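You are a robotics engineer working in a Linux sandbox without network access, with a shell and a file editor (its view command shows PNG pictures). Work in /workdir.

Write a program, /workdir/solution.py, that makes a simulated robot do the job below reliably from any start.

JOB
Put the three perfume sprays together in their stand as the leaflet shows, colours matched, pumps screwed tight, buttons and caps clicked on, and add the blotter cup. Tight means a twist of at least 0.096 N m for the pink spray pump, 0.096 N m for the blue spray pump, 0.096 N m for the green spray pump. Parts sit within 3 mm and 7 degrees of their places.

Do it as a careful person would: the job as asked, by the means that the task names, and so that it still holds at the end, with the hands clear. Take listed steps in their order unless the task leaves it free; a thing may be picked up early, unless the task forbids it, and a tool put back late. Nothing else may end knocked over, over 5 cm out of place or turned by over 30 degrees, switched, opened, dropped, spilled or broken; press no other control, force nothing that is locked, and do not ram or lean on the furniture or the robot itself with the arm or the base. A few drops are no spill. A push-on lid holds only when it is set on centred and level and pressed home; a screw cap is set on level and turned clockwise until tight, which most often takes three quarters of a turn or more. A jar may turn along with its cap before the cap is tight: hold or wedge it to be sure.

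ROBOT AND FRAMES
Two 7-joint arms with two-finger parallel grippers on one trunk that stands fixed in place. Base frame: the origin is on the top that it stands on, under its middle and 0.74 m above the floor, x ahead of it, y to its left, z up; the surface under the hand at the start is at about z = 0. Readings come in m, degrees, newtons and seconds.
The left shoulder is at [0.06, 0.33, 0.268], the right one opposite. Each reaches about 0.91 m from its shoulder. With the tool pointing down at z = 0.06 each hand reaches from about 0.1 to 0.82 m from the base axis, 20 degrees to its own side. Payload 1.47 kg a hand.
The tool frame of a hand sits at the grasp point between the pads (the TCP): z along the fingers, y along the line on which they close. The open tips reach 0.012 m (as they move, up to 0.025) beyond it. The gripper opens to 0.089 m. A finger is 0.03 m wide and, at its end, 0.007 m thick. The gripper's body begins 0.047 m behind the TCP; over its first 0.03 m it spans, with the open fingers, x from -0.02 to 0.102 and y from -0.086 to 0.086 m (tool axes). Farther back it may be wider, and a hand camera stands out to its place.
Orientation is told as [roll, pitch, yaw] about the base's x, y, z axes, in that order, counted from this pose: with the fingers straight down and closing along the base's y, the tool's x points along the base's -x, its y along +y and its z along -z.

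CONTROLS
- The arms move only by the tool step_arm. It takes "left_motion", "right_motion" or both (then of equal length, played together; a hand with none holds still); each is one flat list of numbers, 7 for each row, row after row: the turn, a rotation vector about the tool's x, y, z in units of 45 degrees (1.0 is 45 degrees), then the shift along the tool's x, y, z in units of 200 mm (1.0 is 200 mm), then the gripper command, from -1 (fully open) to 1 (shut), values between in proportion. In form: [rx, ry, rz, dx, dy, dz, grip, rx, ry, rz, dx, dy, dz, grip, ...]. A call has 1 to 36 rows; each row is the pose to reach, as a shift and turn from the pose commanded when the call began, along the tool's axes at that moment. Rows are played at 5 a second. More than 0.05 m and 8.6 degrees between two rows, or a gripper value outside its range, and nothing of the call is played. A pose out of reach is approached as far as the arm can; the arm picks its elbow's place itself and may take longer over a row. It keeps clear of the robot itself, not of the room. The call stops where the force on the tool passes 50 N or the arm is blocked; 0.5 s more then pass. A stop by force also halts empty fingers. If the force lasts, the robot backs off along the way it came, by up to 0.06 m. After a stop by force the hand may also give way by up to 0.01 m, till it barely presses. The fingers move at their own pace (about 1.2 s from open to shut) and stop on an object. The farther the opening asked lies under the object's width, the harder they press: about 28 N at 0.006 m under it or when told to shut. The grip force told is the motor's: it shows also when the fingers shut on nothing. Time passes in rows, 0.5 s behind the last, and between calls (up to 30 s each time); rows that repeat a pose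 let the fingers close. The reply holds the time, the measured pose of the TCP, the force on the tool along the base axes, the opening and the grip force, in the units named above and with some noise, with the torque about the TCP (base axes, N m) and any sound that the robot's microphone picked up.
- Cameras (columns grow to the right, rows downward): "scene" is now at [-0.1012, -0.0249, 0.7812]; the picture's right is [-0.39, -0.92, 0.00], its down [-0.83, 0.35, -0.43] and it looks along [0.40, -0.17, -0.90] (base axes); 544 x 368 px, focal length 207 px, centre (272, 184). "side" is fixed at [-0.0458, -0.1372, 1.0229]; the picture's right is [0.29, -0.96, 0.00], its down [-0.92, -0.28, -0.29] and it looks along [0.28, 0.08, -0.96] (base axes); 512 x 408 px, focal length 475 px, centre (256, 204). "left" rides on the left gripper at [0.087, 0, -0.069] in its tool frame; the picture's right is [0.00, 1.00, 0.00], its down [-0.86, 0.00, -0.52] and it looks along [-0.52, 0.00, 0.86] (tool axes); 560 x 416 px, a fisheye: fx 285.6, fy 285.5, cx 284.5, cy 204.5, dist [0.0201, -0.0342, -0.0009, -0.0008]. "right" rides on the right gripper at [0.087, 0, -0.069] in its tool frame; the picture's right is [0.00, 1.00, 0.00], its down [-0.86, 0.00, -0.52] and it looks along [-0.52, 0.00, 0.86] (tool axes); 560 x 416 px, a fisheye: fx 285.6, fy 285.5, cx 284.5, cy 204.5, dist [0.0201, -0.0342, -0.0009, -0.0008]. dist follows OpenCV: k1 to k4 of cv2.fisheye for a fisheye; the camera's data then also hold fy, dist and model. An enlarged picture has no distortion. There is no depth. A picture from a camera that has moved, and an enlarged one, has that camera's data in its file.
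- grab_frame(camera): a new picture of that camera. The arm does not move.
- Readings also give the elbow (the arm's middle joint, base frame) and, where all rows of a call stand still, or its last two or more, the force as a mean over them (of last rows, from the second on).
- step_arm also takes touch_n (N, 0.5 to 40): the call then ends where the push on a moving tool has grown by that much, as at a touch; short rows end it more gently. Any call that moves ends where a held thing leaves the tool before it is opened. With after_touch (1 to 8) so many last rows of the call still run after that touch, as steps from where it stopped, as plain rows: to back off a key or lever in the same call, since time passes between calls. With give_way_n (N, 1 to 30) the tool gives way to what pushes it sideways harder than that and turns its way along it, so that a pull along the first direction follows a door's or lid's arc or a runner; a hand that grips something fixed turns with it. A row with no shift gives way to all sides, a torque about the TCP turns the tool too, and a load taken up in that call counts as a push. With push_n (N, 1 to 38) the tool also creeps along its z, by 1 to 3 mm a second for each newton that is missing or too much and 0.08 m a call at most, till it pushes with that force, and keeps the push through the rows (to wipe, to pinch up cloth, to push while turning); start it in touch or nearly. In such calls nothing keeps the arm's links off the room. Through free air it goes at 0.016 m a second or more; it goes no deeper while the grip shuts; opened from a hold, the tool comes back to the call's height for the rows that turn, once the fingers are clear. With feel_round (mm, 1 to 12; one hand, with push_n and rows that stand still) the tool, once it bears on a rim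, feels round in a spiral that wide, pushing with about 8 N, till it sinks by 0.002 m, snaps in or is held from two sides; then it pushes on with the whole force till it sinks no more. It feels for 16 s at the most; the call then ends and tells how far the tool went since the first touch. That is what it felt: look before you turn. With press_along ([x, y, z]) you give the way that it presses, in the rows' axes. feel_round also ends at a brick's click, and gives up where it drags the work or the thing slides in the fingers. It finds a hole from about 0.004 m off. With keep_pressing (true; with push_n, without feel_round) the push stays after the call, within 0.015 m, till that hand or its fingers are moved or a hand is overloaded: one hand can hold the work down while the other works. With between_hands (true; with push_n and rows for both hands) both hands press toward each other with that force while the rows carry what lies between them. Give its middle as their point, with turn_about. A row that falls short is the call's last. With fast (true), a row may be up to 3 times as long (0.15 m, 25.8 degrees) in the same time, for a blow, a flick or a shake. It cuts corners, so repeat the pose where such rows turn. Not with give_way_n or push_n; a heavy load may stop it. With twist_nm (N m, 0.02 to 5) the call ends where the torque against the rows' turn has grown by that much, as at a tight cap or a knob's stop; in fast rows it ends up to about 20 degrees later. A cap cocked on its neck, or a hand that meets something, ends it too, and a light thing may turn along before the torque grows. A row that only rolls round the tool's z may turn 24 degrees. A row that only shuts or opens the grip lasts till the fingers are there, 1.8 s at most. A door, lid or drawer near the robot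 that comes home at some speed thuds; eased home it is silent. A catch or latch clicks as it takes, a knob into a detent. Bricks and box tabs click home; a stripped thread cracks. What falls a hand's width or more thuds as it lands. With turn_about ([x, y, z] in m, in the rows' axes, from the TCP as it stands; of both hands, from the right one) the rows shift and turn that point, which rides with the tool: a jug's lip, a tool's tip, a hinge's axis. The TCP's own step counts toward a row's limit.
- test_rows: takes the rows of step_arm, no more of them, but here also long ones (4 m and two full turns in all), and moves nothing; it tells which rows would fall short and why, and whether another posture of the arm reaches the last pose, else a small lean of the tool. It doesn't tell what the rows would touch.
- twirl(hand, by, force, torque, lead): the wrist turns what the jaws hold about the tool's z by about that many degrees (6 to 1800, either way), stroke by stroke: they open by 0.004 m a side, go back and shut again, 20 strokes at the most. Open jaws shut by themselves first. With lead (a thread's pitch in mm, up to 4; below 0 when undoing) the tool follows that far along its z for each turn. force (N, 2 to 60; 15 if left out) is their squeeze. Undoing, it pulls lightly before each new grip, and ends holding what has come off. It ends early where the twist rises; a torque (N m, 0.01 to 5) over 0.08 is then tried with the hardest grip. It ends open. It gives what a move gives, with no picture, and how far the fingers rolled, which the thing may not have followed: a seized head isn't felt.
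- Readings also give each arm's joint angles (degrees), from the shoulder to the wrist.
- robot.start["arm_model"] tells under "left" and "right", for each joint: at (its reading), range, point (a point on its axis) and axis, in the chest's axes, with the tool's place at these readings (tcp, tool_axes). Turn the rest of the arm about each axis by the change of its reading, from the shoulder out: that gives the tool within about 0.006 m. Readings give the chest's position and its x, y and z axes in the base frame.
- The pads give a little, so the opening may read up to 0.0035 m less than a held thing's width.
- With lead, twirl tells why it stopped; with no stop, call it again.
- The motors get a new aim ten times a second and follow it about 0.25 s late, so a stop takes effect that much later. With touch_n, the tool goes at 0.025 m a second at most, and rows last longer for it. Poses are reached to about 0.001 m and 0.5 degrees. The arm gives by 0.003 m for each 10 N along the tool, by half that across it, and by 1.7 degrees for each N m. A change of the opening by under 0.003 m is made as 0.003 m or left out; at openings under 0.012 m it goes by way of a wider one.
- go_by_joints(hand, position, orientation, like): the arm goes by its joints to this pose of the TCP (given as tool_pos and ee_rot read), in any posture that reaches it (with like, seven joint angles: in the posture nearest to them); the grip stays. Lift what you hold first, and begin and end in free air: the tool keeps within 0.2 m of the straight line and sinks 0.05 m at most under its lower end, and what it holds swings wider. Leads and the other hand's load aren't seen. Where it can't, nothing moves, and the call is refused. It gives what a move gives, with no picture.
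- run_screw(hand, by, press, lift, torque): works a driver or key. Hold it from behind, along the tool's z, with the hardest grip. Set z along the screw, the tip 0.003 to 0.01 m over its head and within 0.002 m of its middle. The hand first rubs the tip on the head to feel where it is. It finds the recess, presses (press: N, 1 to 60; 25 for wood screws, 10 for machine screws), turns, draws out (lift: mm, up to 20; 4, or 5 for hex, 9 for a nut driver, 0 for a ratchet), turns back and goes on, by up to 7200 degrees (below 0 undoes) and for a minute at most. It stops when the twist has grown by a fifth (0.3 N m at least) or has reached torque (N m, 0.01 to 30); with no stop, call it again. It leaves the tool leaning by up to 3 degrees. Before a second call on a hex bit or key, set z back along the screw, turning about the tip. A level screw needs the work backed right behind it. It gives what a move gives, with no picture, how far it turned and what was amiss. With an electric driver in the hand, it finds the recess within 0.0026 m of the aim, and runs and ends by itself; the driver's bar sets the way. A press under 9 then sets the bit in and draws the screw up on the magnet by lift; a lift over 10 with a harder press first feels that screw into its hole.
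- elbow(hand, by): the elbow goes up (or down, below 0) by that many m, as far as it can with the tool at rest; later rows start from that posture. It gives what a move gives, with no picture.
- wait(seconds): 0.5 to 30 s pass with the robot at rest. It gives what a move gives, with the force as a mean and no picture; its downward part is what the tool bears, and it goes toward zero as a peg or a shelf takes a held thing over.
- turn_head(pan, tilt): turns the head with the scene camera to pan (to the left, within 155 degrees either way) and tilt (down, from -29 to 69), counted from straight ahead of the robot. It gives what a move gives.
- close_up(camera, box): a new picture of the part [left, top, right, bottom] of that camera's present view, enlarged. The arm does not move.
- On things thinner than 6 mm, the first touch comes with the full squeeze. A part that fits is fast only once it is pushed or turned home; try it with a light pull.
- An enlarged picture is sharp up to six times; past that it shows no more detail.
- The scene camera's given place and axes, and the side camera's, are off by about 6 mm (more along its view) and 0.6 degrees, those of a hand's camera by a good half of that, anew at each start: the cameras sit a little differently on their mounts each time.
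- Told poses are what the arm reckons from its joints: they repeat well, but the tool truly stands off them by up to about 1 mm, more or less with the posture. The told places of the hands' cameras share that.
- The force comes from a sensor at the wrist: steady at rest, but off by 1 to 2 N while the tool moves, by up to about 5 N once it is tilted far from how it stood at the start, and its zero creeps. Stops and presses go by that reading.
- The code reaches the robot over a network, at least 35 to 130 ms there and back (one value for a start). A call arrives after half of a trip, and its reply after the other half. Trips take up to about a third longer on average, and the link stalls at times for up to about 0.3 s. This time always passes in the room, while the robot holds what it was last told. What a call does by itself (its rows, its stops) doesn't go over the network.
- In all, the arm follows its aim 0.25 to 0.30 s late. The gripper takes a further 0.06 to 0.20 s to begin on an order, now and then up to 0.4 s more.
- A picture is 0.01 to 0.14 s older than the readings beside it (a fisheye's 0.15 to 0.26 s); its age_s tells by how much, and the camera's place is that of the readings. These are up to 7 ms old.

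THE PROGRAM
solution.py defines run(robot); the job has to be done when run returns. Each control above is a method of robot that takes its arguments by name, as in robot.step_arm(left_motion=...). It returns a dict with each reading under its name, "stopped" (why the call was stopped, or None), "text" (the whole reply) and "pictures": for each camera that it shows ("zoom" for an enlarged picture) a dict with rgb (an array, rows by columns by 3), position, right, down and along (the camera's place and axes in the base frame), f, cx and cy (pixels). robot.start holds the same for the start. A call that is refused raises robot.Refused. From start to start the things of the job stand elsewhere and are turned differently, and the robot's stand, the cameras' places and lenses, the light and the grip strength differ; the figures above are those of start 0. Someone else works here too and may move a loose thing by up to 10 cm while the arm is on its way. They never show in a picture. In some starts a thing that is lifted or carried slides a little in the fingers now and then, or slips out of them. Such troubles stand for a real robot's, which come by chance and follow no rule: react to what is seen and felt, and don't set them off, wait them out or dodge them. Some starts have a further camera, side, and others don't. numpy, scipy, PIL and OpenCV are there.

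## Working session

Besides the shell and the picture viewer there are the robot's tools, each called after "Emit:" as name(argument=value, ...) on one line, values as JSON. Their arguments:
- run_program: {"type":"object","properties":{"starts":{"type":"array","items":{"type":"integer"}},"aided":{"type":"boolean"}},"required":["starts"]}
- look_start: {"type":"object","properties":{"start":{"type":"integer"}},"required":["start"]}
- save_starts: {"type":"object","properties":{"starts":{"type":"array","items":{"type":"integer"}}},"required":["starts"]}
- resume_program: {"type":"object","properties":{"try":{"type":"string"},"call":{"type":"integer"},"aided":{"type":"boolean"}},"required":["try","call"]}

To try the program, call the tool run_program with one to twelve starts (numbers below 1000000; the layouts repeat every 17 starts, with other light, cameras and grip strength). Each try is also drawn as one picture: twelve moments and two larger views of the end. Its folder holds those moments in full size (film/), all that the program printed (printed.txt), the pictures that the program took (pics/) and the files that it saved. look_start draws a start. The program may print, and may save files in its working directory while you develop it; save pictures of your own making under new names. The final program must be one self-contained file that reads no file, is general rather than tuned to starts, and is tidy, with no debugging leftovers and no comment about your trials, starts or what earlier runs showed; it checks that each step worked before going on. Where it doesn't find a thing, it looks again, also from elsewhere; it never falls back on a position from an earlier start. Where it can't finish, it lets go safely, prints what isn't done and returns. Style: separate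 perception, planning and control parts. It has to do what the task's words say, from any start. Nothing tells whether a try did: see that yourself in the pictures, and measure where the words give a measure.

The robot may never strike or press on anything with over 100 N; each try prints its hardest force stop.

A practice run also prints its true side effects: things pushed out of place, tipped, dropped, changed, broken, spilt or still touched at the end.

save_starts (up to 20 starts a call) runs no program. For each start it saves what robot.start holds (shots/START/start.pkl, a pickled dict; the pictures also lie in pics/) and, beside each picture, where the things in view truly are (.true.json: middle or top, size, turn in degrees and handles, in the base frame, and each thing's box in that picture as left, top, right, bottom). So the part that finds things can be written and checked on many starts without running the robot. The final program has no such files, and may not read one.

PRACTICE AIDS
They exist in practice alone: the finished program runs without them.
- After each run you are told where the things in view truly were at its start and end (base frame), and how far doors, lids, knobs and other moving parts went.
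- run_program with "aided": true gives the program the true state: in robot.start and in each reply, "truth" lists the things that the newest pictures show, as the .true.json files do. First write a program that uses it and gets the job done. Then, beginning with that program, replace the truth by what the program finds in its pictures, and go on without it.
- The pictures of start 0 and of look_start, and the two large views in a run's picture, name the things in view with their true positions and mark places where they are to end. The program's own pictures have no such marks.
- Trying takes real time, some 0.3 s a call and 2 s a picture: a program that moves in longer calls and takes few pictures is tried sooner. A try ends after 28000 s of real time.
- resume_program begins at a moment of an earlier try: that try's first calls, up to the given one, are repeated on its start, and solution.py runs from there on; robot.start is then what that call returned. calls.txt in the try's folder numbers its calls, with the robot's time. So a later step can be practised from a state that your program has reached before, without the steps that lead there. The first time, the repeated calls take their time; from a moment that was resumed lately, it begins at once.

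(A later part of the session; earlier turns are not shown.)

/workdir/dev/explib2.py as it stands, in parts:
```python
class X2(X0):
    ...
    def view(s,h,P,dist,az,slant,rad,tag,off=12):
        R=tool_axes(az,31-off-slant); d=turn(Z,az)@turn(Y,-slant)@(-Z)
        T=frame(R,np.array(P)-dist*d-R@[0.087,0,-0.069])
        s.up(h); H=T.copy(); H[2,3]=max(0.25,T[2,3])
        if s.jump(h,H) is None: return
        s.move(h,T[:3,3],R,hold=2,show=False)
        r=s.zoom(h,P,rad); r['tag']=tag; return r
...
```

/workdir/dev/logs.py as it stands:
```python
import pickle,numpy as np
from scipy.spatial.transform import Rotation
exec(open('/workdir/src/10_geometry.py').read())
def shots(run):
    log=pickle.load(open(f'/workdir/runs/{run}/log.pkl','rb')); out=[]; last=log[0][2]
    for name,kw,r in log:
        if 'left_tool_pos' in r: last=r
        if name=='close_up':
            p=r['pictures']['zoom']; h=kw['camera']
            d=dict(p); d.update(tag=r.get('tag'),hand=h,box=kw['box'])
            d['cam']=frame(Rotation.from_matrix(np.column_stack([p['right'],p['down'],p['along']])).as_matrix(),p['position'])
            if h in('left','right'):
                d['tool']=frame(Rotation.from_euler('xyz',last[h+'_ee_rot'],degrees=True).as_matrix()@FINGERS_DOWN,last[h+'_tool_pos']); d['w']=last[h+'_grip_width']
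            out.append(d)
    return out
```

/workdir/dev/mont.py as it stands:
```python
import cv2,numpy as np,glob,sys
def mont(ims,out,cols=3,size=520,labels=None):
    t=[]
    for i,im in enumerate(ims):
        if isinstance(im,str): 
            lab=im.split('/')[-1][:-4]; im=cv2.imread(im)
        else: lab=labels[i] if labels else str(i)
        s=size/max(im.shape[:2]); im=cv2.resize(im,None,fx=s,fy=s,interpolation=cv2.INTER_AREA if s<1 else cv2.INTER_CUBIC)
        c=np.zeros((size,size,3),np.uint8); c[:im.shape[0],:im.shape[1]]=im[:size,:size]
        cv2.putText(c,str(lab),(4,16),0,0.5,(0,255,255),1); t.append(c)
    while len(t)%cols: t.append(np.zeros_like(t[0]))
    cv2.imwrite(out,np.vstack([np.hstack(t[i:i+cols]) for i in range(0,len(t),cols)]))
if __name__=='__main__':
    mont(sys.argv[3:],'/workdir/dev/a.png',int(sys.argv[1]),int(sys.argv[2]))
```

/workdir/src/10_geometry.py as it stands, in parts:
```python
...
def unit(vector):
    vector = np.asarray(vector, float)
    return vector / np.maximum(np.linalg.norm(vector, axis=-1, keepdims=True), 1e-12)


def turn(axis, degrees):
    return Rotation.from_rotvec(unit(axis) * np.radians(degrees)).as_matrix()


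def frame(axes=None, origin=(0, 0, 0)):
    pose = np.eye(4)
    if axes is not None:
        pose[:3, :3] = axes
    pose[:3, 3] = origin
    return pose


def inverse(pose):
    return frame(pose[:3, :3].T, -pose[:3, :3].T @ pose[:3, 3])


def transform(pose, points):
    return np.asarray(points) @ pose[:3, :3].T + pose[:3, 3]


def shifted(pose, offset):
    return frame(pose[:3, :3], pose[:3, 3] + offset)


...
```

View /workdir/dev/a.png

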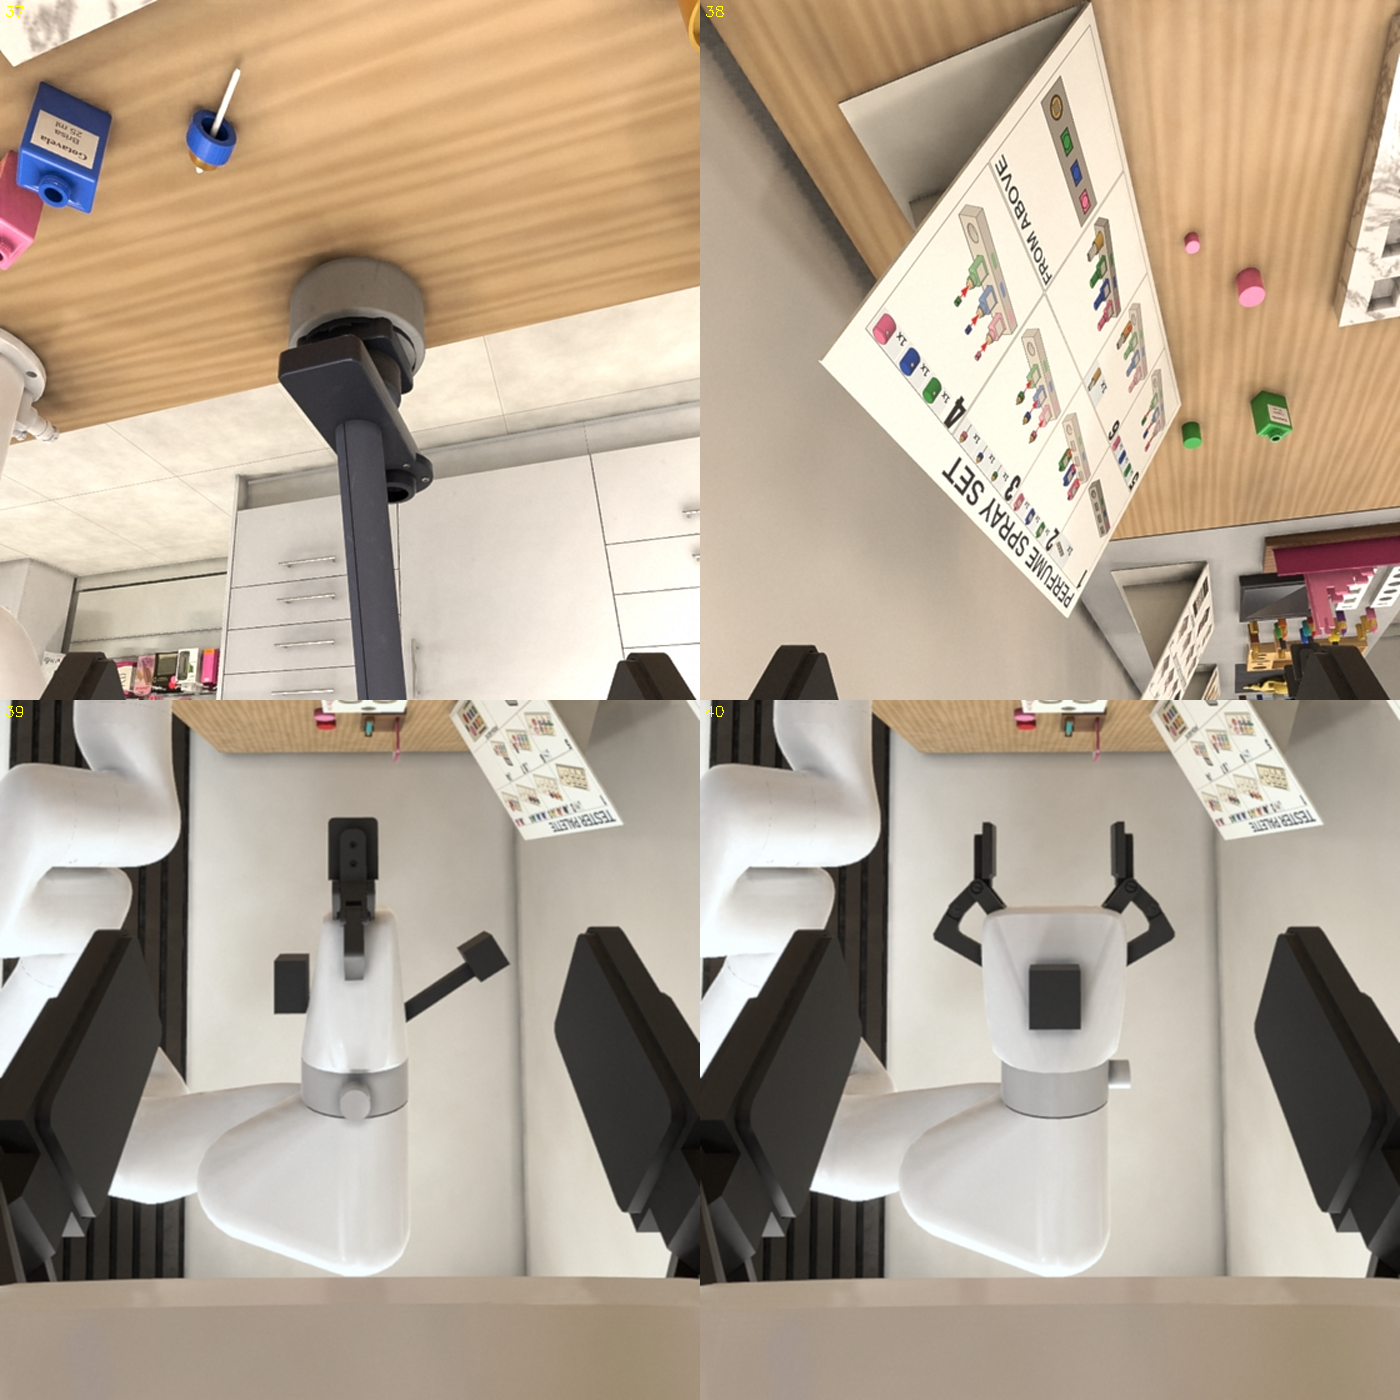

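View /workdir/dev/b.png

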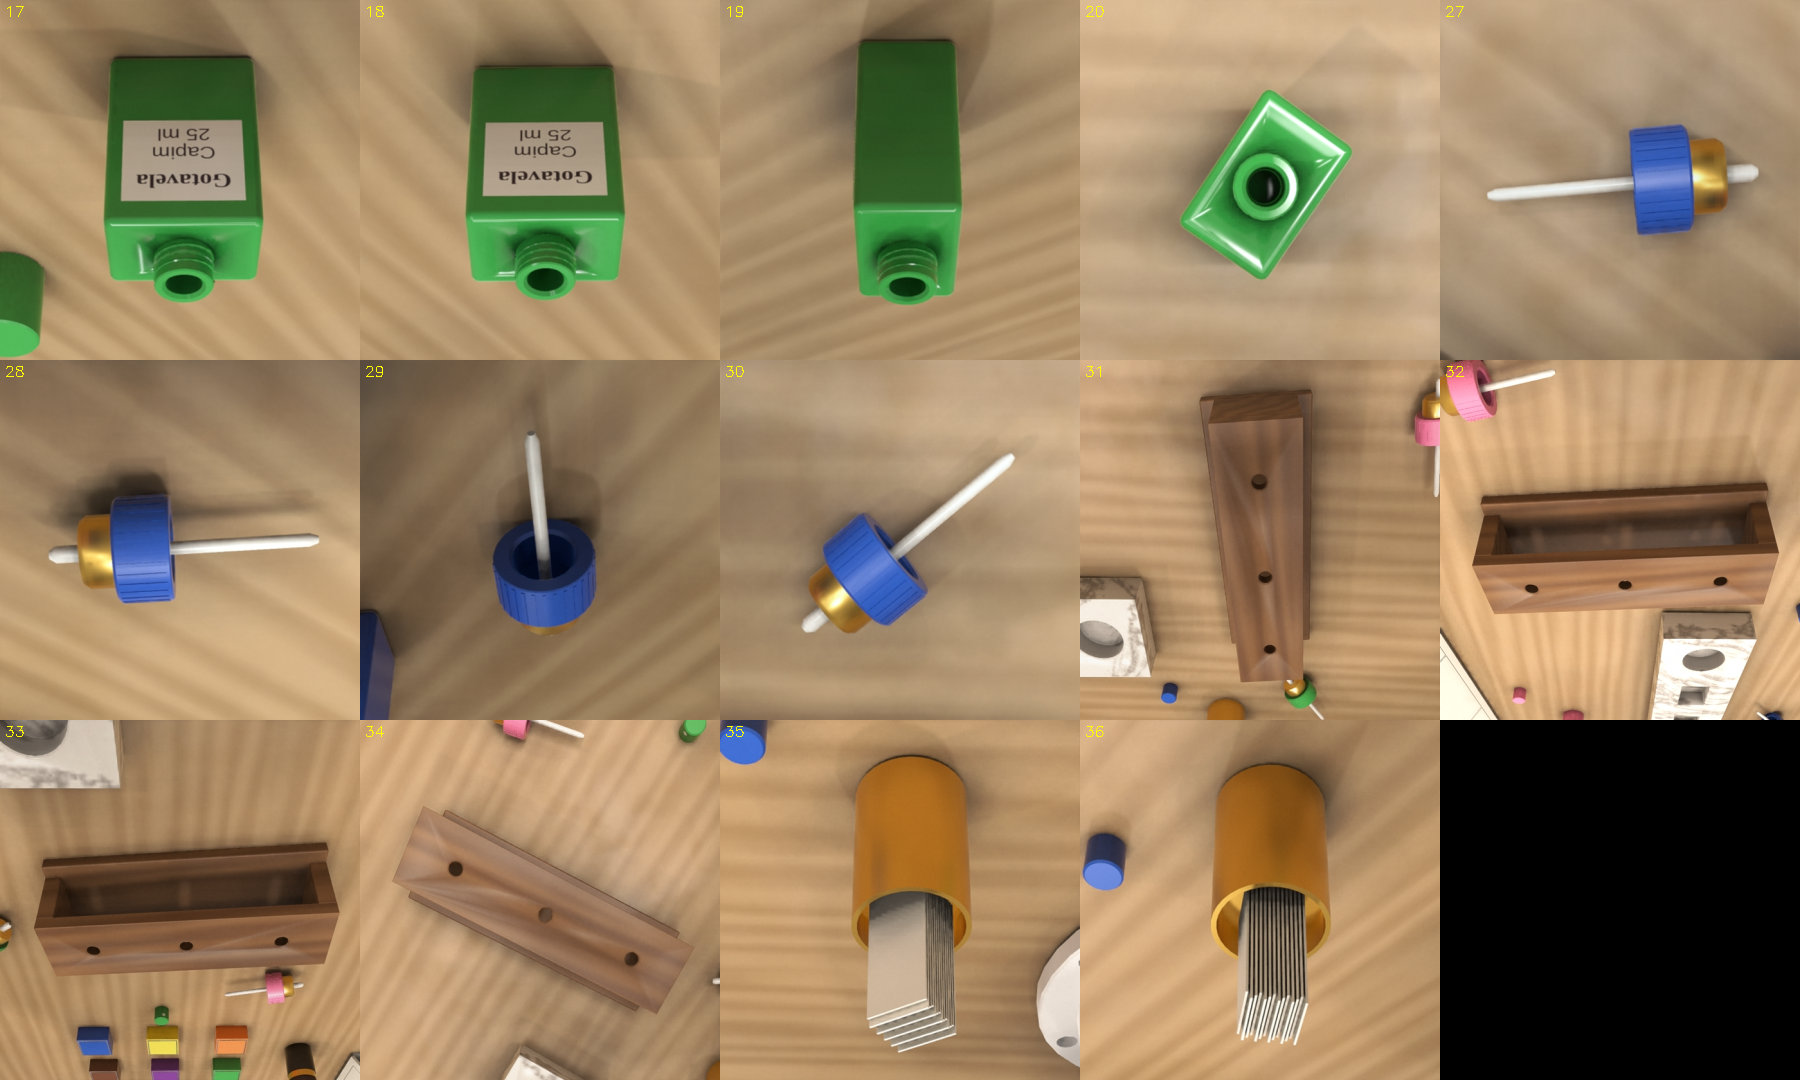

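```bash
cd /workdir; python3 - <<'E'
import sys; sys.path.insert(0,'dev')
from logs import *; import cv2
S=shots('005_start0')
def lc(im):
    f=np.log(cv2.GaussianBlur(im,(0,0),0.8).astype(np.float32)+4); return f[...,0]-f[...,1], f[...,2]-f[...,1], f.mean(2)
def table(im):
    a,b,l=lc(im); m=(a>0.1)&(a<0.45)&(b<-0.15)&(b>-0.65)
    return np.median(a[m]).round(2),np.median(b[m]).round(2),np.exp(np.median(l[m])).round(), m.mean().round(2)
print(' '.join('%.2f,%.2f,%d'%table(s['rgb'])[:3] for s in S))
def hist(ims,ref=True):
    H=np.zeros((400,400)); C=np.zeros((400,400,3))
    for im in ims:
        a,b,l=lc(im); t=table(im); a=a-t[0]; b=b-t[1]; m=l>np.log(t[2])-1.3
        i=np.clip((200-b[m]*100).astype(int),0,399); j=np.clip((200+a[m]*100).astype(int),0,399)
        np.add.at(H,(i,j),1); np.add.at(C,(i,j),im[m])
    o=(C/np.maximum(H,1)[...,None]); o=o/np.maximum(o.max(2,keepdims=True),1)*255*np.clip(np.log1p(H)/5,0,1)[...,None]
    o=cv2.resize(o[...,::-1].astype(np.uint8),None,fx=2,fy=2,interpolation=cv2.INTER_NEAREST)
    for k in range(0,800,100): cv2.line(o,(k,0),(k,800),(90,90,90),1); cv2.line(o,(0,k),(800,k),(90,90,90),1)
    return o
ims=[]
for s in range(17):
    st=pickle.load(open(f'shots/{s}/start.pkl','rb'))
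    print(s,['%.2f,%.2f,%d'%table(st['pictures'][h]['rgb'])[:3] for h in('left','right','scene')],end=' ')
    ims+=[st['pictures'][h]['rgb'] for h in('left','right')]
cv2.imwrite('dev/a.png',np.hstack([hist([s['rgb'] for s in S[6:37]]),hist(ims)]))
E
```

```text
0.17,-0.27,153 0.18,-0.28,147 0.17,-0.28,141 0.21,-0.30,147 0.21,-0.30,129 0.21,-0.28,113 0.17,-0.26,150 0.17,-0.25,143 0.17,-0.26,154 0.17,-0.27,155 0.16,-0.25,162 0.17,-0.25,143 0.17,-0.26,126 0.18,-0.26,132 0.17,-0.26,139 0.17,-0.27,128 0.17,-0.27,148 0.18,-0.30,147 0.17,-0.29,147 0.17,-0.28,139 0.15,-0.22,167 0.19,-0.29,141 0.18,-0.25,135 0.18,-0.27,147 0.20,-0.30,120 0.17,-0.24,128 0.18,-0.27,138 0.15,-0.21,148 0.18,-0.27,144 0.19,-0.28,110 0.16,-0.24,147 0.22,-0.31,135 0.22,-0.31,158 0.23,-0.34,130 0.21,-0.27,152 0.22,-0.33,146 0.22,-0.32,154 0.22,-0.33,163 0.21,-0.29,160 0.13,-0.18,143 0.13,-0.19,145
0 ['0.17,-0.28,143', '0.23,-0.32,130', '0.22,-0.32,107'] 1 ['0.17,-0.22,147', '0.21,-0.25,127', '0.21,-0.25,123'] 2 ['0.22,-0.30,140', '0.24,-0.30,114', '0.23,-0.31,97'] 3 ['0.20,-0.29,137', '0.21,-0.27,139', '0.20,-0.26,119'] 4 ['0.19,-0.29,140', '0.19,-0.28,125', '0.19,-0.26,111'] 5 ['0.13,-0.27,122', '0.19,-0.30,120', '0.21,-0.30,109'] 6 ['0.21,-0.27,140', '0.19,-0.25,109', '0.18,-0.25,102'] 7 ['0.18,-0.26,128', '0.21,-0.27,140', '0.20,-0.25,122'] 8 ['0.17,-0.26,111', '0.25,-0.30,125', '0.24,-0.31,97'] 9 ['0.25,-0.32,99', '0.27,-0.31,110', '0.21,-0.27,100'] 10 ['0.30,-0.34,127', '0.25,-0.33,122', '0.26,-0.32,97'] 11 ['0.13,-0.22,144', '0.17,-0.21,125', '0.19,-0.24,113'] 12 ['0.20,-0.26,152', '0.22,-0.27,98', '0.24,-0.26,114'] 13 ['0.22,-0.31,124', '0.19,-0.29,99', '0.22,-0.29,110'] 14 ['0.20,-0.28,154', '0.22,-0.29,119', '0.19,-0.28,112'] 15 ['0.18,-0.27,130', '0.17,-0.28,116', '0.17,-0.30,109'] 16 ['0.20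,-0.28,121', '0.17,-0.27,126', '0.21,-0.27,123'] 
```

View /workdir/dev/a.png

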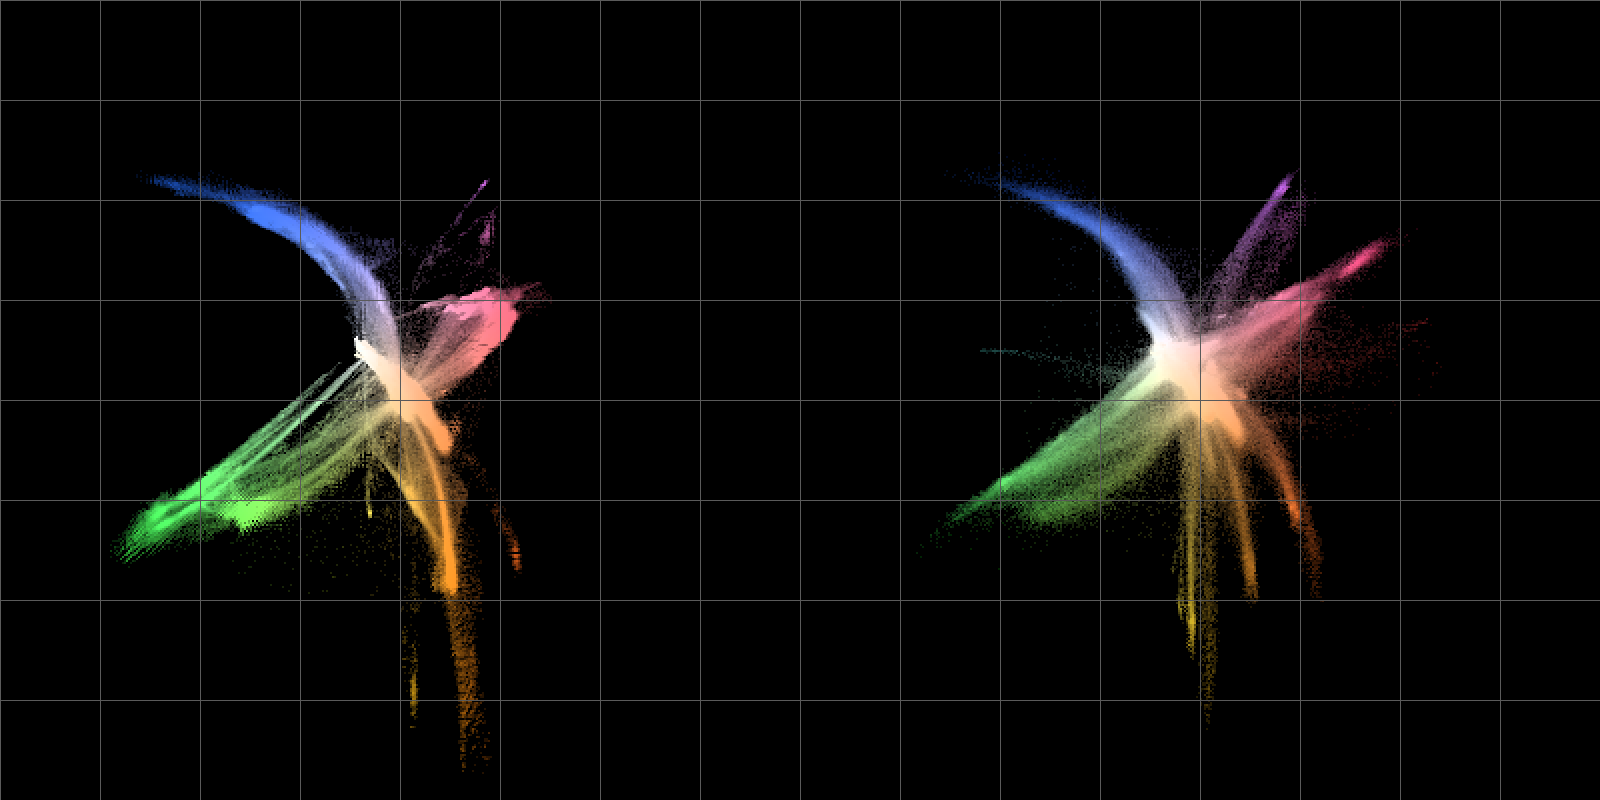

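```bash
cd /workdir; cat > src/20_solids.py <<'E'


# ----------------------------------------------------------------------------
# Solids: the convex pieces that every model is made of
# ----------------------------------------------------------------------------

class Box:
    def __init__(self, x, y, z, paint=None, rounding=0.0):
        low, high = np.array([x, y, z], float).T
        self.centre, self.half = (low + high) / 2, (high - low) / 2
        self.paint, self.rounding = paint, rounding
        self.radius = np.linalg.norm(self.half)
        signs = np.array(list(itertools.product((-1, 1), repeat=3)))
        bulges = unit([b for b in itertools.product((0, 1), repeat=3) if any(b)])
        corners = self.half - rounding + rounding * bulges[:7 if rounding else 1]
        self.vertices = self.centre + (signs[:, None] * corners).reshape(-1, 3)

    def distance(self, points):
        over = np.abs(points - self.centre) - self.half + self.rounding
        return (np.linalg.norm(np.maximum(over, 0), axis=-1)
                + np.minimum(over.max(axis=-1), 0) - self.rounding)

    def skin(self, spacing):
        """Points spread over the surface."""
        lines = [np.linspace(-h, h, int(np.ceil(2 * h / spacing)) + 1) for h in self.half]
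        grid = np.stack(np.meshgrid(*lines), -1).reshape(-1, 3)
        return self.centre + grid[np.isclose(np.abs(grid), self.half).any(axis=1)]


class Cylinder:
    """Round about the z axis."""

    def __init__(self, r, z, paint=None, rounding=0.0):
        self.r, self.z, self.paint = r, z, paint
        self.centre, self.half = Z * np.mean(z), (z[1] - z[0]) / 2
        self.radius = np.hypot(r, self.half)
        inset = 0.3 * rounding
        profile = {(r - rounding, 0), (r - inset, inset), (r, rounding)}
        self.vertices = np.vstack([self.ring(radius, end, 48) for radius, rise in sorted(profile)
                                   for end in (z[0] + rise, z[1] - rise)])

    @staticmethod
    def ring(r, z, count):
        angles = np.arange(count) * 2 * np.pi / count
        return np.column_stack([r * np.cos(angles), r * np.sin(angles), np.full(count, z)])

    def distance(self, points):
        side = np.hypot(points[..., 0], points[..., 1]) - self.r
        end = np.abs(points[..., 2] - self.centre[2]) - self.half
        return np.hypot(np.maximum(side, 0), np.maximum(end, 0)) + np.minimum(np.maximum(side, end), 0)

    def skin(self, spacing):
        count = 4 * int(np.ceil(np.pi * self.r / 2 / spacing))
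        levels = np.linspace(*self.z, int(np.ceil(2 * self.half / spacing)) + 1)
        return np.vstack([self.ring(self.r, z, count) for z in levels] + [np.outer(self.z, Z)])
E
cat > src/30_view.py <<'E'


# ----------------------------------------------------------------------------
# Perception: pictures, colours and outlines
# ----------------------------------------------------------------------------

def ramp(value, low, high):
    return np.clip((value - low) / (high - low), 0, 1)


class View:
    """An undistorted picture with its camera. Colours are judged against the table's."""

    def __init__(self, picture, camera, tool=None, opening=None, hand=None):
        self.rgb = np.asarray(picture["rgb"])
        self.f = picture["f"]
        self.middle = np.array([picture["cx"], picture["cy"]]) - 0.5
        self.size = np.array(self.rgb.shape[1::-1])
        self.tool, self.opening, self.hand = tool, opening, hand
        self.place_camera(camera)
        self.scores = {}

    def place_camera(self, camera):
        self.camera, self.to_camera, self.eye = camera, inverse(camera), camera[:3, 3]

    def project(self, points):
        local = transform(self.to_camera, points)
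        return self.middle + self.f * local[..., :2] / np.maximum(local[..., 2:], 1e-3)

    def depth(self, points):
        return transform(self.to_camera, points)[..., 2]

    def shows(self, points, border=2):
        pixels = self.project(points)
        return ((pixels > border) & (pixels < self.size - 1 - border)).all(axis=-1)

    def ray(self, pixel):
        return unit(self.camera[:3, :3] @ np.append((np.asarray(pixel) - self.middle) / self.f, 1))

    def plane_map(self, plane):
        """Homography from (x, y, 1) in the given frame to the picture."""
        lens = np.array([[self.f, 0, self.middle[0]], [0, self.f, self.middle[1]], [0, 0, 1]])
        return lens @ (self.to_camera @ plane)[:3, [0, 1, 3]]

    @staticmethod
    def sample(image, pixels):
        flat = np.asarray(pixels, np.float32).reshape(-1, pixels.shape[-2], 2)
        values = cv2.remap(image, flat, None, cv2.INTER_LINEAR, borderMode=cv2.BORDER_REPLICATE)
        return values.reshape(pixels.shape[:-1] + image.shape[2:])

    @functools.cached_property
    def smooth(self):
        return cv2.GaussianBlur(self.rgb.astype(np.float32), (0, 0), 0.7)

    @functools.cached_property
    def tones(self):
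        """Log red/green, log blue/green and log brightness, each less the table's."""
        log = np.log(self.smooth + 4)
        red, blue, light = log[..., 0] - log[..., 1], log[..., 2] - log[..., 1], log.mean(axis=2)
        wood = (red > 0.08) & (red < 0.42) & (blue < -0.15) & (blue > -0.55) & (light > np.log(55))
        table = ([np.median(t[wood]) for t in (red, blue, light)] if wood.mean() > 0.03
                 else (0.2, -0.28, np.log(130)))
        return [t - np.float32(level) for t, level in zip((red, blue, light), table)]

    def score(self, paint):
        """How much each pixel looks like this paint, from 0 to 1."""
        if paint not in self.scores:
            self.scores[paint] = PAINTS[paint](*self.tones).astype(np.float32)
        return self.scores[paint]

    def find_edges(self, pixels, normals, paint, reach):
        """Where the paint ends along each outward normal: offsets (px) and how clear the edge is."""
        step, side = 0.5, 6
        count = int(np.ceil(reach / step))
        along = np.arange(-count - side, count + side + 1) * step
        profile = self.sample(self.score(paint), pixels[:, None] + along[:, None] * normals[:, None])
        total = np.cumsum(profile, axis=1)
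        at = np.arange(side, len(along) - side)
        drop = ((total[:, at - 1] - total[:, at - side]) - (total[:, at + side - 1] - total[:, at])) / (side - 1)
        best = np.argmax(drop * np.exp(-0.5 * (along[at] / (1.2 * reach)) ** 2), axis=1)
        clarity = drop[np.arange(len(pixels)), best] * ((best > 0) & (best < len(at) - 1))
        offsets = along[at][best]
        window = np.arange(-side, side + 1) * step
        for _ in range(2):
            colours = self.sample(self.smooth, pixels[:, None] + (offsets[:, None] + window)[..., None] * normals[:, None])
            inner, outer = colours[:, :2].mean(axis=1), colours[:, -2:].mean(axis=1)
            contrast = inner - outer
            share = np.einsum("nkc,nc->nk", colours - outer[:, None], contrast)
            share = np.clip(share / np.maximum((contrast ** 2).sum(axis=1), 1)[:, None], 0, 1)
            offsets = offsets + (share.sum(axis=1) - len(window) / 2) * step
        return offsets, clarity


def whiteness(red, blue):
    return 0.83 * blue - 0.55 * red


PAINTS = {
    "pink": lambda r, b, l: ramp(r + b, 0.25, 0.55) * ramp(r, -0.05, 0.1) * ramp(b - r, 0.62, 0.45)
    * ramp(b, -0.02, 0.1) * ramp(l, -1.7, -1.3),
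    "blue": lambda r, b, l: ramp(b - r, 0.65, 1.0) * ramp(r, 0.15, -0.05) * ramp(b, 0.3, 0.5) * ramp(l, -2.2, -1.8),
    "green": lambda r, b, l: ramp(np.minimum(-r - 0.05, -r - b), 0.12, 0.42) * ramp(l, -2.2, -1.8),
    "gold": lambda r, b, l: ramp(-b, 0.22, 0.48) * ramp(r, -0.22, -0.08),
    "white": lambda r, b, l: ramp(whiteness(r, b) + 0.3 * np.clip(l, -0.3, 0.5), 0.05, 0.3)
    * ramp(np.hypot(r + 0.16, b - 0.23), 0.4, 0.25) * ramp(l, -1.0, -0.6),
    "black": lambda r, b, l: ramp(l, -0.65, -1.15),
    "walnut": lambda r, b, l: ramp(r + 0.45 * b - 0.22 * np.clip(l, -0.9, 0.2), 0.05, 0.17)
    * ramp(r + b, 0.45, 0.3) * ramp(b, -0.5, -0.35),
}


def silhouette(view, pose, solid):
    """The solid's outline in the picture: its corners in pixels and in the model's frame."""
    pixels = view.project(transform(pose, solid.vertices))
    order = cv2.convexHull(pixels.astype(np.float32), returnPoints=False)[:, 0]
    return pixels[order], solid.vertices[order]


def outline_samples(view, pose, solid, count):
    """Model points spread along the solid's outline, with their outward normals in the picture."""
    pixels, corners = silhouette(view, pose, solid)
    sides = np.roll(pixels, -1, axis=0) - pixels
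    lengths = np.linalg.norm(sides, axis=1) + 1e-9
    ends = np.cumsum(lengths)
    count = int(np.clip(ends[-1] / 2.5, 8, count))
    at = (np.arange(count) + 0.5) * ends[-1] / count
    k = np.searchsorted(ends, at)
    share = 1 - (ends[k] - at) / lengths[k]
    points = corners[k] + share[:, None] * (np.roll(corners, -1, axis=0)[k] - corners[k])
    normals = unit(sides[k] @ [[0, -1], [1, 0]])
    normals *= np.sign(((pixels[k] - pixels.mean(axis=0)) * normals).sum(axis=1))[:, None]
    return points, normals
E
cat > dev/meas.py <<'E'
import sys; sys.path.insert(0,'/workdir/dev')
from logs import *; import cv2, itertools, functools
from mont import mont
from scipy.optimize import least_squares
for f in ('20_solids','30_view'): exec(open(f'/workdir/src/{f}.py').read())
np.set_printoptions(precision=2,suppress=True,linewidth=170)
MOUNT={'left':frame(turn(Y,-31.13)@np.array([[0,-1,0],[1,0,0],[0,0,1.]]),[0.08822,0.00028,-0.07023]),'right':frame(turn(Y,-31.1)@np.array([[0,-1,0],[1,0,0],[0,0,1.]]),[0.08673,0.001,-0.06943])}
def twist(v): return frame(Rotation.from_rotvec(np.radians(v[3:6])).as_matrix(),np.array(v[:3])/1000)
def mkview(s): return View(s,s['cam'],s['cam']@inverse(MOUNT[s['hand']]),s['w'],s['hand'])
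def setmount(v,m):
    M=MOUNT[v.hand]; v.place_camera(v.tool@frame(twist(m)[:3,:3]@M[:3,:3],M[:3,3]+np.array(m[:3])/1000))
def hulldist(px,pts):
    a=px; b=np.roll(px,-1,0); d=b-a; n=unit(d@[[0,-1],[1,0]]); n*=np.sign(((a-a.mean(0))*n).sum(1))[:,None]
    ok=np.linalg.norm(d,axis=1)>1e-6
    return ((pts[:,None]-a[ok])*n[ok]).sum(2).max(1)
def edges(v,pose,solids,reach,skip=()):
    out=[]; hulls=[silhouette(v,pose,s)[0] for s in solids]
    for i,s in enumerate(solids):
        if s.paint is None: out.append(np.zeros((0,2))); continue
        P,n=outline_samples(v,pose,s,100); W=transform(pose,P); px=v.project(W); ok=v.shows(W,6)
        for j,o in enumerate(solids):
            if j==i: continue
            ins=hulldist(hulls[j],px+2*n)<2
            if o.paint==s.paint: ok&=~ins
            else:
                eye=transform(inverse(pose),v.eye); t=np.linspace(0.001,0.06,60)
                ok&=~(o.distance(P[:,None]+t[:,None]*unit(eye-P)[:,None]).min(1)<0.0004)
        off,cl=v.find_edges(px,n,s.paint,reach); ok&=cl>0.3
        out.append((px+off[:,None]*n)[ok])
    return out
def draw(v,pose,solids,E):
    im=cv2.resize(v.rgb[...,::-1],None,fx=2,fy=2)
    for s in solids: cv2.polylines(im,[((silhouette(v,pose,s)[0]*2+.5)*16).astype(np.int32)],True,(0,255,255),1,cv2.LINE_AA,4)
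    for e in E:
        for p in e: cv2.circle(im,tuple((p*2+.5).round().astype(int)),2,(0,0,255),-1)
    return im
E
cat > dev/m1.py <<'E'
from meas import *
S=shots('005_start0'); V={}
for s in S: V.setdefault(s['tag'],[]).append(mkview(s))
m=1e-3
def up(p): return frame(turn(Z,p[2]),[p[0]*m,p[1]*m,0])
models={
 'bottle':(lambda p:(up(p),[Box((-p[3]*m,p[3]*m),(-p[4]*m,p[4]*m),(0,p[5]*m),'green',.0015),Cylinder(p[6]*m,(p[5]*m,p[7]*m),'green',.0005)]),[359,218,145,18,12,52,6.7,61]),
 'cap':(lambda p:(up([p[0],p[1],0]),[Cylinder(p[2]*m,(0,p[3]*m),'pink',.0007)]),[386,26,12,27]),
 'button':(lambda p:(up([p[0],p[1],0]),[Cylinder(p[2]*m,(0,p[3]*m),'pink',.0007)]),[436,-32,6.5,13]),
 'pump':(lambda p:(frame(turn(Z,p[2])@turn(Y,90+p[11]),[p[0]*m,p[1]*m,p[3]*m]),[Cylinder(p[3]*m,(0,p[4]*m),'blue',.0006),Cylinder(p[5]*m,(p[4]*m-.002,p[6]*m),'gold',.0012),Cylinder(p[7]*m,(p[6]*m-.002,p[8]*m),'white',.0008),Cylinder(p[9]*m,(p[10]*m,0.004),'white',.0008)]),[163,22,122,12,13,8.5,21,2,28,1.6,-35,0]),
 'stand':(lambda p:(up(p),[Box((-p[3]*m,p[3]*m),(-p[4]*m,p[4]*m),(p[5]*m-1e-5,p[5]*m),'white')]),[264,-39,-91,125,36,28]),
}
names=list(models); x=np.concatenate([np.zeros(7)]+[models[n][1] for n in names]).astype(float)
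def split(x):
    k=7;o={}
    for n in names: o[n]=x[k:k+len(models[n][1])]; k+=len(models[n][1])
    return o
def build(x):
    for n in names:
        for v in V[n]: setmount(v,x[:6])
    o={}
    for n,p in split(x).items():
        T,s=models[n][0](p); o[n]=(shifted(T,[0,0,x[6]*m]),s)
    return o
for reach in (60,40,20,8,4,3):
    B=build(x); E={n:[edges(v,*B[n],reach*v.f/1500/np.linalg.norm(v.eye-B[n][0][:3,3])*0.2+2) for v in V[n]] for n in names}
    def res(x,detail=False):
        B=build(x); r=[];D={}
        for n in names:
            T,so=B[n]; D[n]=[]
            for v,e in zip(V[n],E[n]):
                sc=np.linalg.norm(v.eye-T[:3,3])/v.f*1000
                q=np.concatenate([hulldist(silhouette(v,T,s)[0],p)*sc for s,p in zip(so,e) if len(p)]+[np.zeros(0)]); r.append(q); D[n].append(np.median(np.abs(q)))
        return D if detail else np.concatenate(r)
    x=least_squares(res,x,loss='soft_l1',f_scale=0.05*reach,diff_step=None,x_scale=1,max_nfev=6,jac=lambda x:np.array([(res(x+0.02*e)-res(x-0.02*e))/0.04 for e in np.eye(len(x))]).T).x
    print(reach,x[:7])
for n,p in split(x).items(): print(n,p,np.array(res(x,True)[n]))
B=build(x)
mont([draw(V[n][i],*B[n],E[n][i]) for n,i in (('bottle',0),('bottle',3),('cap',0),('pump',0),('pump',1),('stand',0),('stand',5),('stand',8))],'/workdir/dev/a.png',4,450)
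E
cd dev; time python3 m1.py
```

```text
60 [-4.3  -0.64  7.66 -0.09 -0.2   0.28  1.16]
40 [-1.52 -0.74  0.42 -0.12 -0.2   0.31  0.29]
20 [-1.44 -0.73  0.23 -0.13 -0.2   0.33  0.26]
8 [-1.4  -0.76  0.01 -0.13 -0.2   0.33  0.27]
4 [-1.4  -0.79 -0.09 -0.14 -0.19  0.33  0.26]
3 [-1.4  -0.8  -0.13 -0.14 -0.19  0.33  0.24]
bottle [358.75 217.23 145.07  17.85  11.81  51.87   6.89  61.07] [0.11 0.09 0.17 0.14]
cap [385.78  25.51  12.08  26.9 ] [0.15 0.17 0.09]
button [436.22 -32.27   6.55  13.02] [0.09 0.04 0.08]
pump [      163.37        20.85       129.58        12.17        12.37         8.37        20.66 -13959228.77   2360632.92   4748752.47  -2193096.63         1.4 ] [0.06 0.1  0.29 0.13]
stand [263.79 -39.64 -90.7  125.08  36.01  27.97] [0.21 0.11 0.07 0.11 0.07 0.13 0.13 0.29 0.11 0.14 0.04]/workdir/dev/meas.py:33: RuntimeWarning: invalid value encountered in cast
  for s in solids: cv2.polylines(im,[((silhouette(v,pose,s)[0]*2+.5)*16).astype(np.int32)],True,(0,255,255),1,cv2.LINE_AA,4)

real	0m13.662s
user	0m16.023s
sys	0m0.356s
```

View /workdir/dev/a.png

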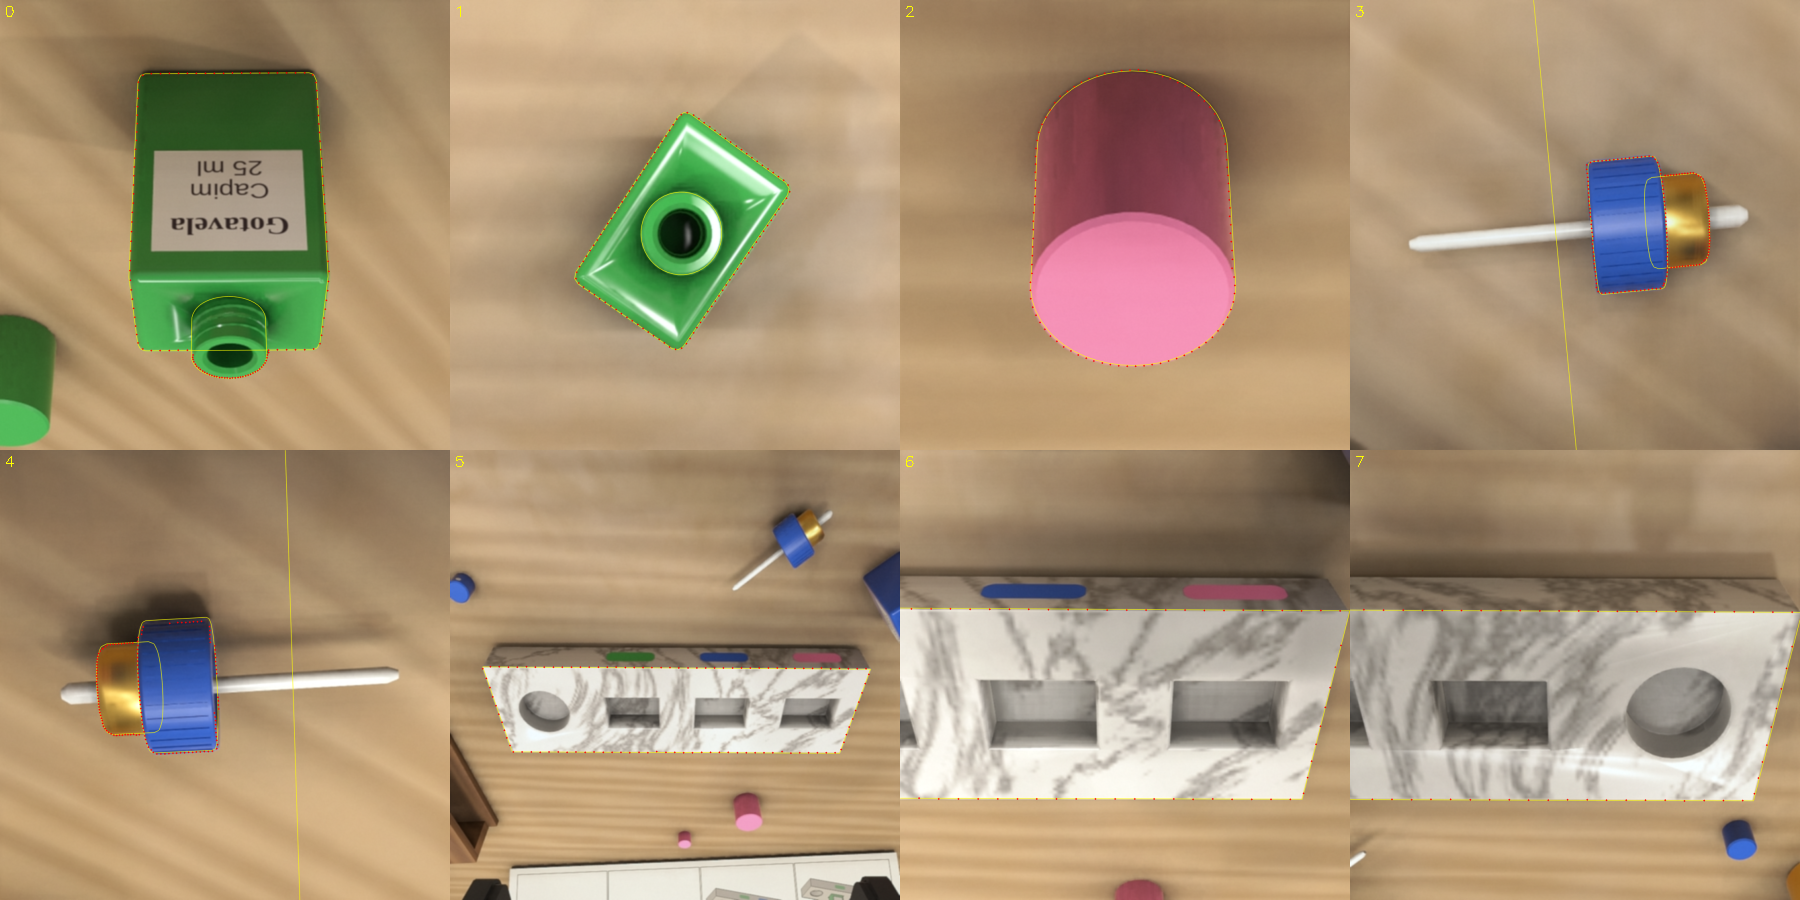

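```bash
cd /workdir/dev; sed -i 's/\[163,22,122,12,13,8.5,21,2,28,1.6,-35,0\]/[163.4,20.8,129.6,12,12.5,8.4,20.6,2,28,1.6,-35,0]/; s/np.zeros(7)\]/[-1.4,-.8,-.1,-.14,-.19,.33,.24]]/; s/(60,40,20,8,4,3)/(12,8,6,4,3)/; s/\[359,218,145/[358.7,217.2,145/; s/\[386,26,/[385.8,25.5,/; s/\[264,-39,-91/[263.8,-39.6,-90.7/' m1.py
cat >> m1.py <<'E'
T=B['stand'][0]
def ortho(v,plane,x,y,s):
    H=v.plane_map(plane)@np.array([[s,0,x[0]],[0,s,y[0]],[0,0,1]])
    return cv2.warpPerspective(v.rgb[...,::-1].copy(),H,(int((x[1]-x[0])/s),int((y[1]-y[0])/s)),flags=cv2.INTER_LINEAR|cv2.WARP_INVERSE_MAP)
def grid(o,x,y,s):
    for k in np.arange(np.ceil(x[0]*100),x[1]*100): u=int(round((k/100-x[0])/s)); cv2.line(o,(u,0),(u,12),(0,0,255),1); cv2.putText(o,str(int(k*10)),(u-8,24),0,.35,(0,0,255))
    for k in np.arange(np.ceil(y[0]*100),y[1]*100): u=int(round((k/100-y[0])/s)); cv2.line(o,(0,u),(12,u),(0,0,255),1); cv2.putText(o,str(int(k*10)),(14,u+3),0,.35,(0,0,255))
    return o
top=T@frame(None,[0,0,.028]); xr,yr,s=(-.13,.13),(-.025,.025),1/6000
rows=[]
for a,b in((5,7),(6,8)):
    o=ortho(V['stand'][a],top,xr,yr,s); o2=ortho(V['stand'][b],top,xr,yr,s); o[:,780:]=o2[:,780:]; rows.append(grid(o,xr,yr,s))
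    g=cv2.GaussianBlur(o.astype(np.float32).mean(2),(0,0),1)
    gx=np.abs(np.diff(g[100:200],axis=1)).mean(0); from scipy.signal import find_peaks
    print('x',((find_peaks(gx,height=2,distance=10)[0]+.5)*s+xr[0])*1000)
    for c in(-.087,-.029,.029):
        u=int((c-xr[0])/s); gy=np.abs(np.diff(g[:,u-70:u+70],axis=0).mean(1)); print('y',((find_peaks(gy,height=1.5,distance=6)[0]+.5)*s+yr[0])*1000)
front=T@frame(turn(X,90),[0,-.036,0]); rows.append(grid(ortho(V['stand'][0],front,xr,(0,.03),s),xr,(0,.03),s))
sc=np.hstack([cv2.resize((V[n][i].score(p)*255).astype(np.uint8),(390,390)) for n,i,p in(('cap',0,'pink'),('cap',1,'pink'),('pump',1,'white'),('pump',1,'gold'))])
rows.append(cv2.cvtColor(sc,8)[:,:rows[0].shape[1]])
cv2.imwrite('/workdir/dev/b.png',np.vstack(rows))
v=V['cap'][0]; print([[round(float(t[y,270]),2) for t in v.tones] for y in range(80,100,2)])
E
python3 m1.py
```

```text
12 [-1.55 -0.68  0.43 -0.12 -0.2   0.33  0.48]
8 [-1.55 -0.69  0.36 -0.12 -0.2   0.33  0.48]
6 [-1.53 -0.7   0.27 -0.12 -0.19  0.33  0.46]
4 [-1.52 -0.72  0.15 -0.12 -0.19  0.32  0.43]
3 [-1.52 -0.73  0.11 -0.12 -0.18  0.32  0.42]
bottle [358.74 217.21 145.07  17.83  11.81  51.68   6.87  60.9 ] [0.13 0.08 0.16 0.13]
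cap [385.78  25.51  12.08  26.74] [0.14 0.16 0.13]
button [436.21 -32.28   6.56  12.85] [0.11 0.05 0.08]
pump [163.31  20.83 129.39  12.16  12.29   8.36  20.59   1.89  28.62   1.37 -34.25   1.64] [0.08 0.13 0.29 0.09]
stand [263.79 -39.64 -90.7  124.97  35.97  27.83] [0.21 0.1  0.06 0.11 0.08 0.15 0.13 0.3  0.09 0.17 0.05]
x [-124.92 -110.25 -107.25  -74.42  -58.92  -49.42  -16.08  -13.08  -10.75   -5.25   -2.58   -0.08    2.92    5.42    7.08   11.25   13.08   16.58   49.58   75.92  106.58
  110.08  115.42  119.42  122.08  124.92]
y [-22.25 -20.92 -12.92   2.08   8.42   9.92  11.25  13.08]
y [-22.25 -20.92 -12.75  -9.25   2.42   8.58  10.08  11.42  13.25]
y [-22.25 -20.92 -12.75   2.58   7.92  10.25  11.25  12.25  13.25]
x [-124.75 -110.58 -107.42  -74.42  -49.42  -33.08  -16.58  -13.25   -2.75   -0.08    2.58    5.25    8.08   12.92   15.92   49.25   75.58  109.75  115.08  119.25  121.92
  124.58]
y [-22.25 -20.92 -12.92 -11.92  -9.42  -7.75  -2.25   0.58   2.42  13.25]
y [-22.25 -20.92 -12.75 -11.08  -9.42  -7.58  -6.42  -2.25   0.58  13.25]
y [-22.25 -20.92 -12.92 -11.92  -9.92  -7.92  -6.75  -5.58  -2.08   1.92  13.25]
[[0.02, 0.03, -0.27], [0.02, 0.04, -0.28], [0.02, 0.04, -0.29], [0.02, 0.05, -0.38], [0.06, 0.07, -0.56], [0.26, 0.19, -0.69], [0.44, 0.3, -0.71], [0.49, 0.34, -0.71], [0.5, 0.34, -0.72], [0.48, 0.33, -0.7]]
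```

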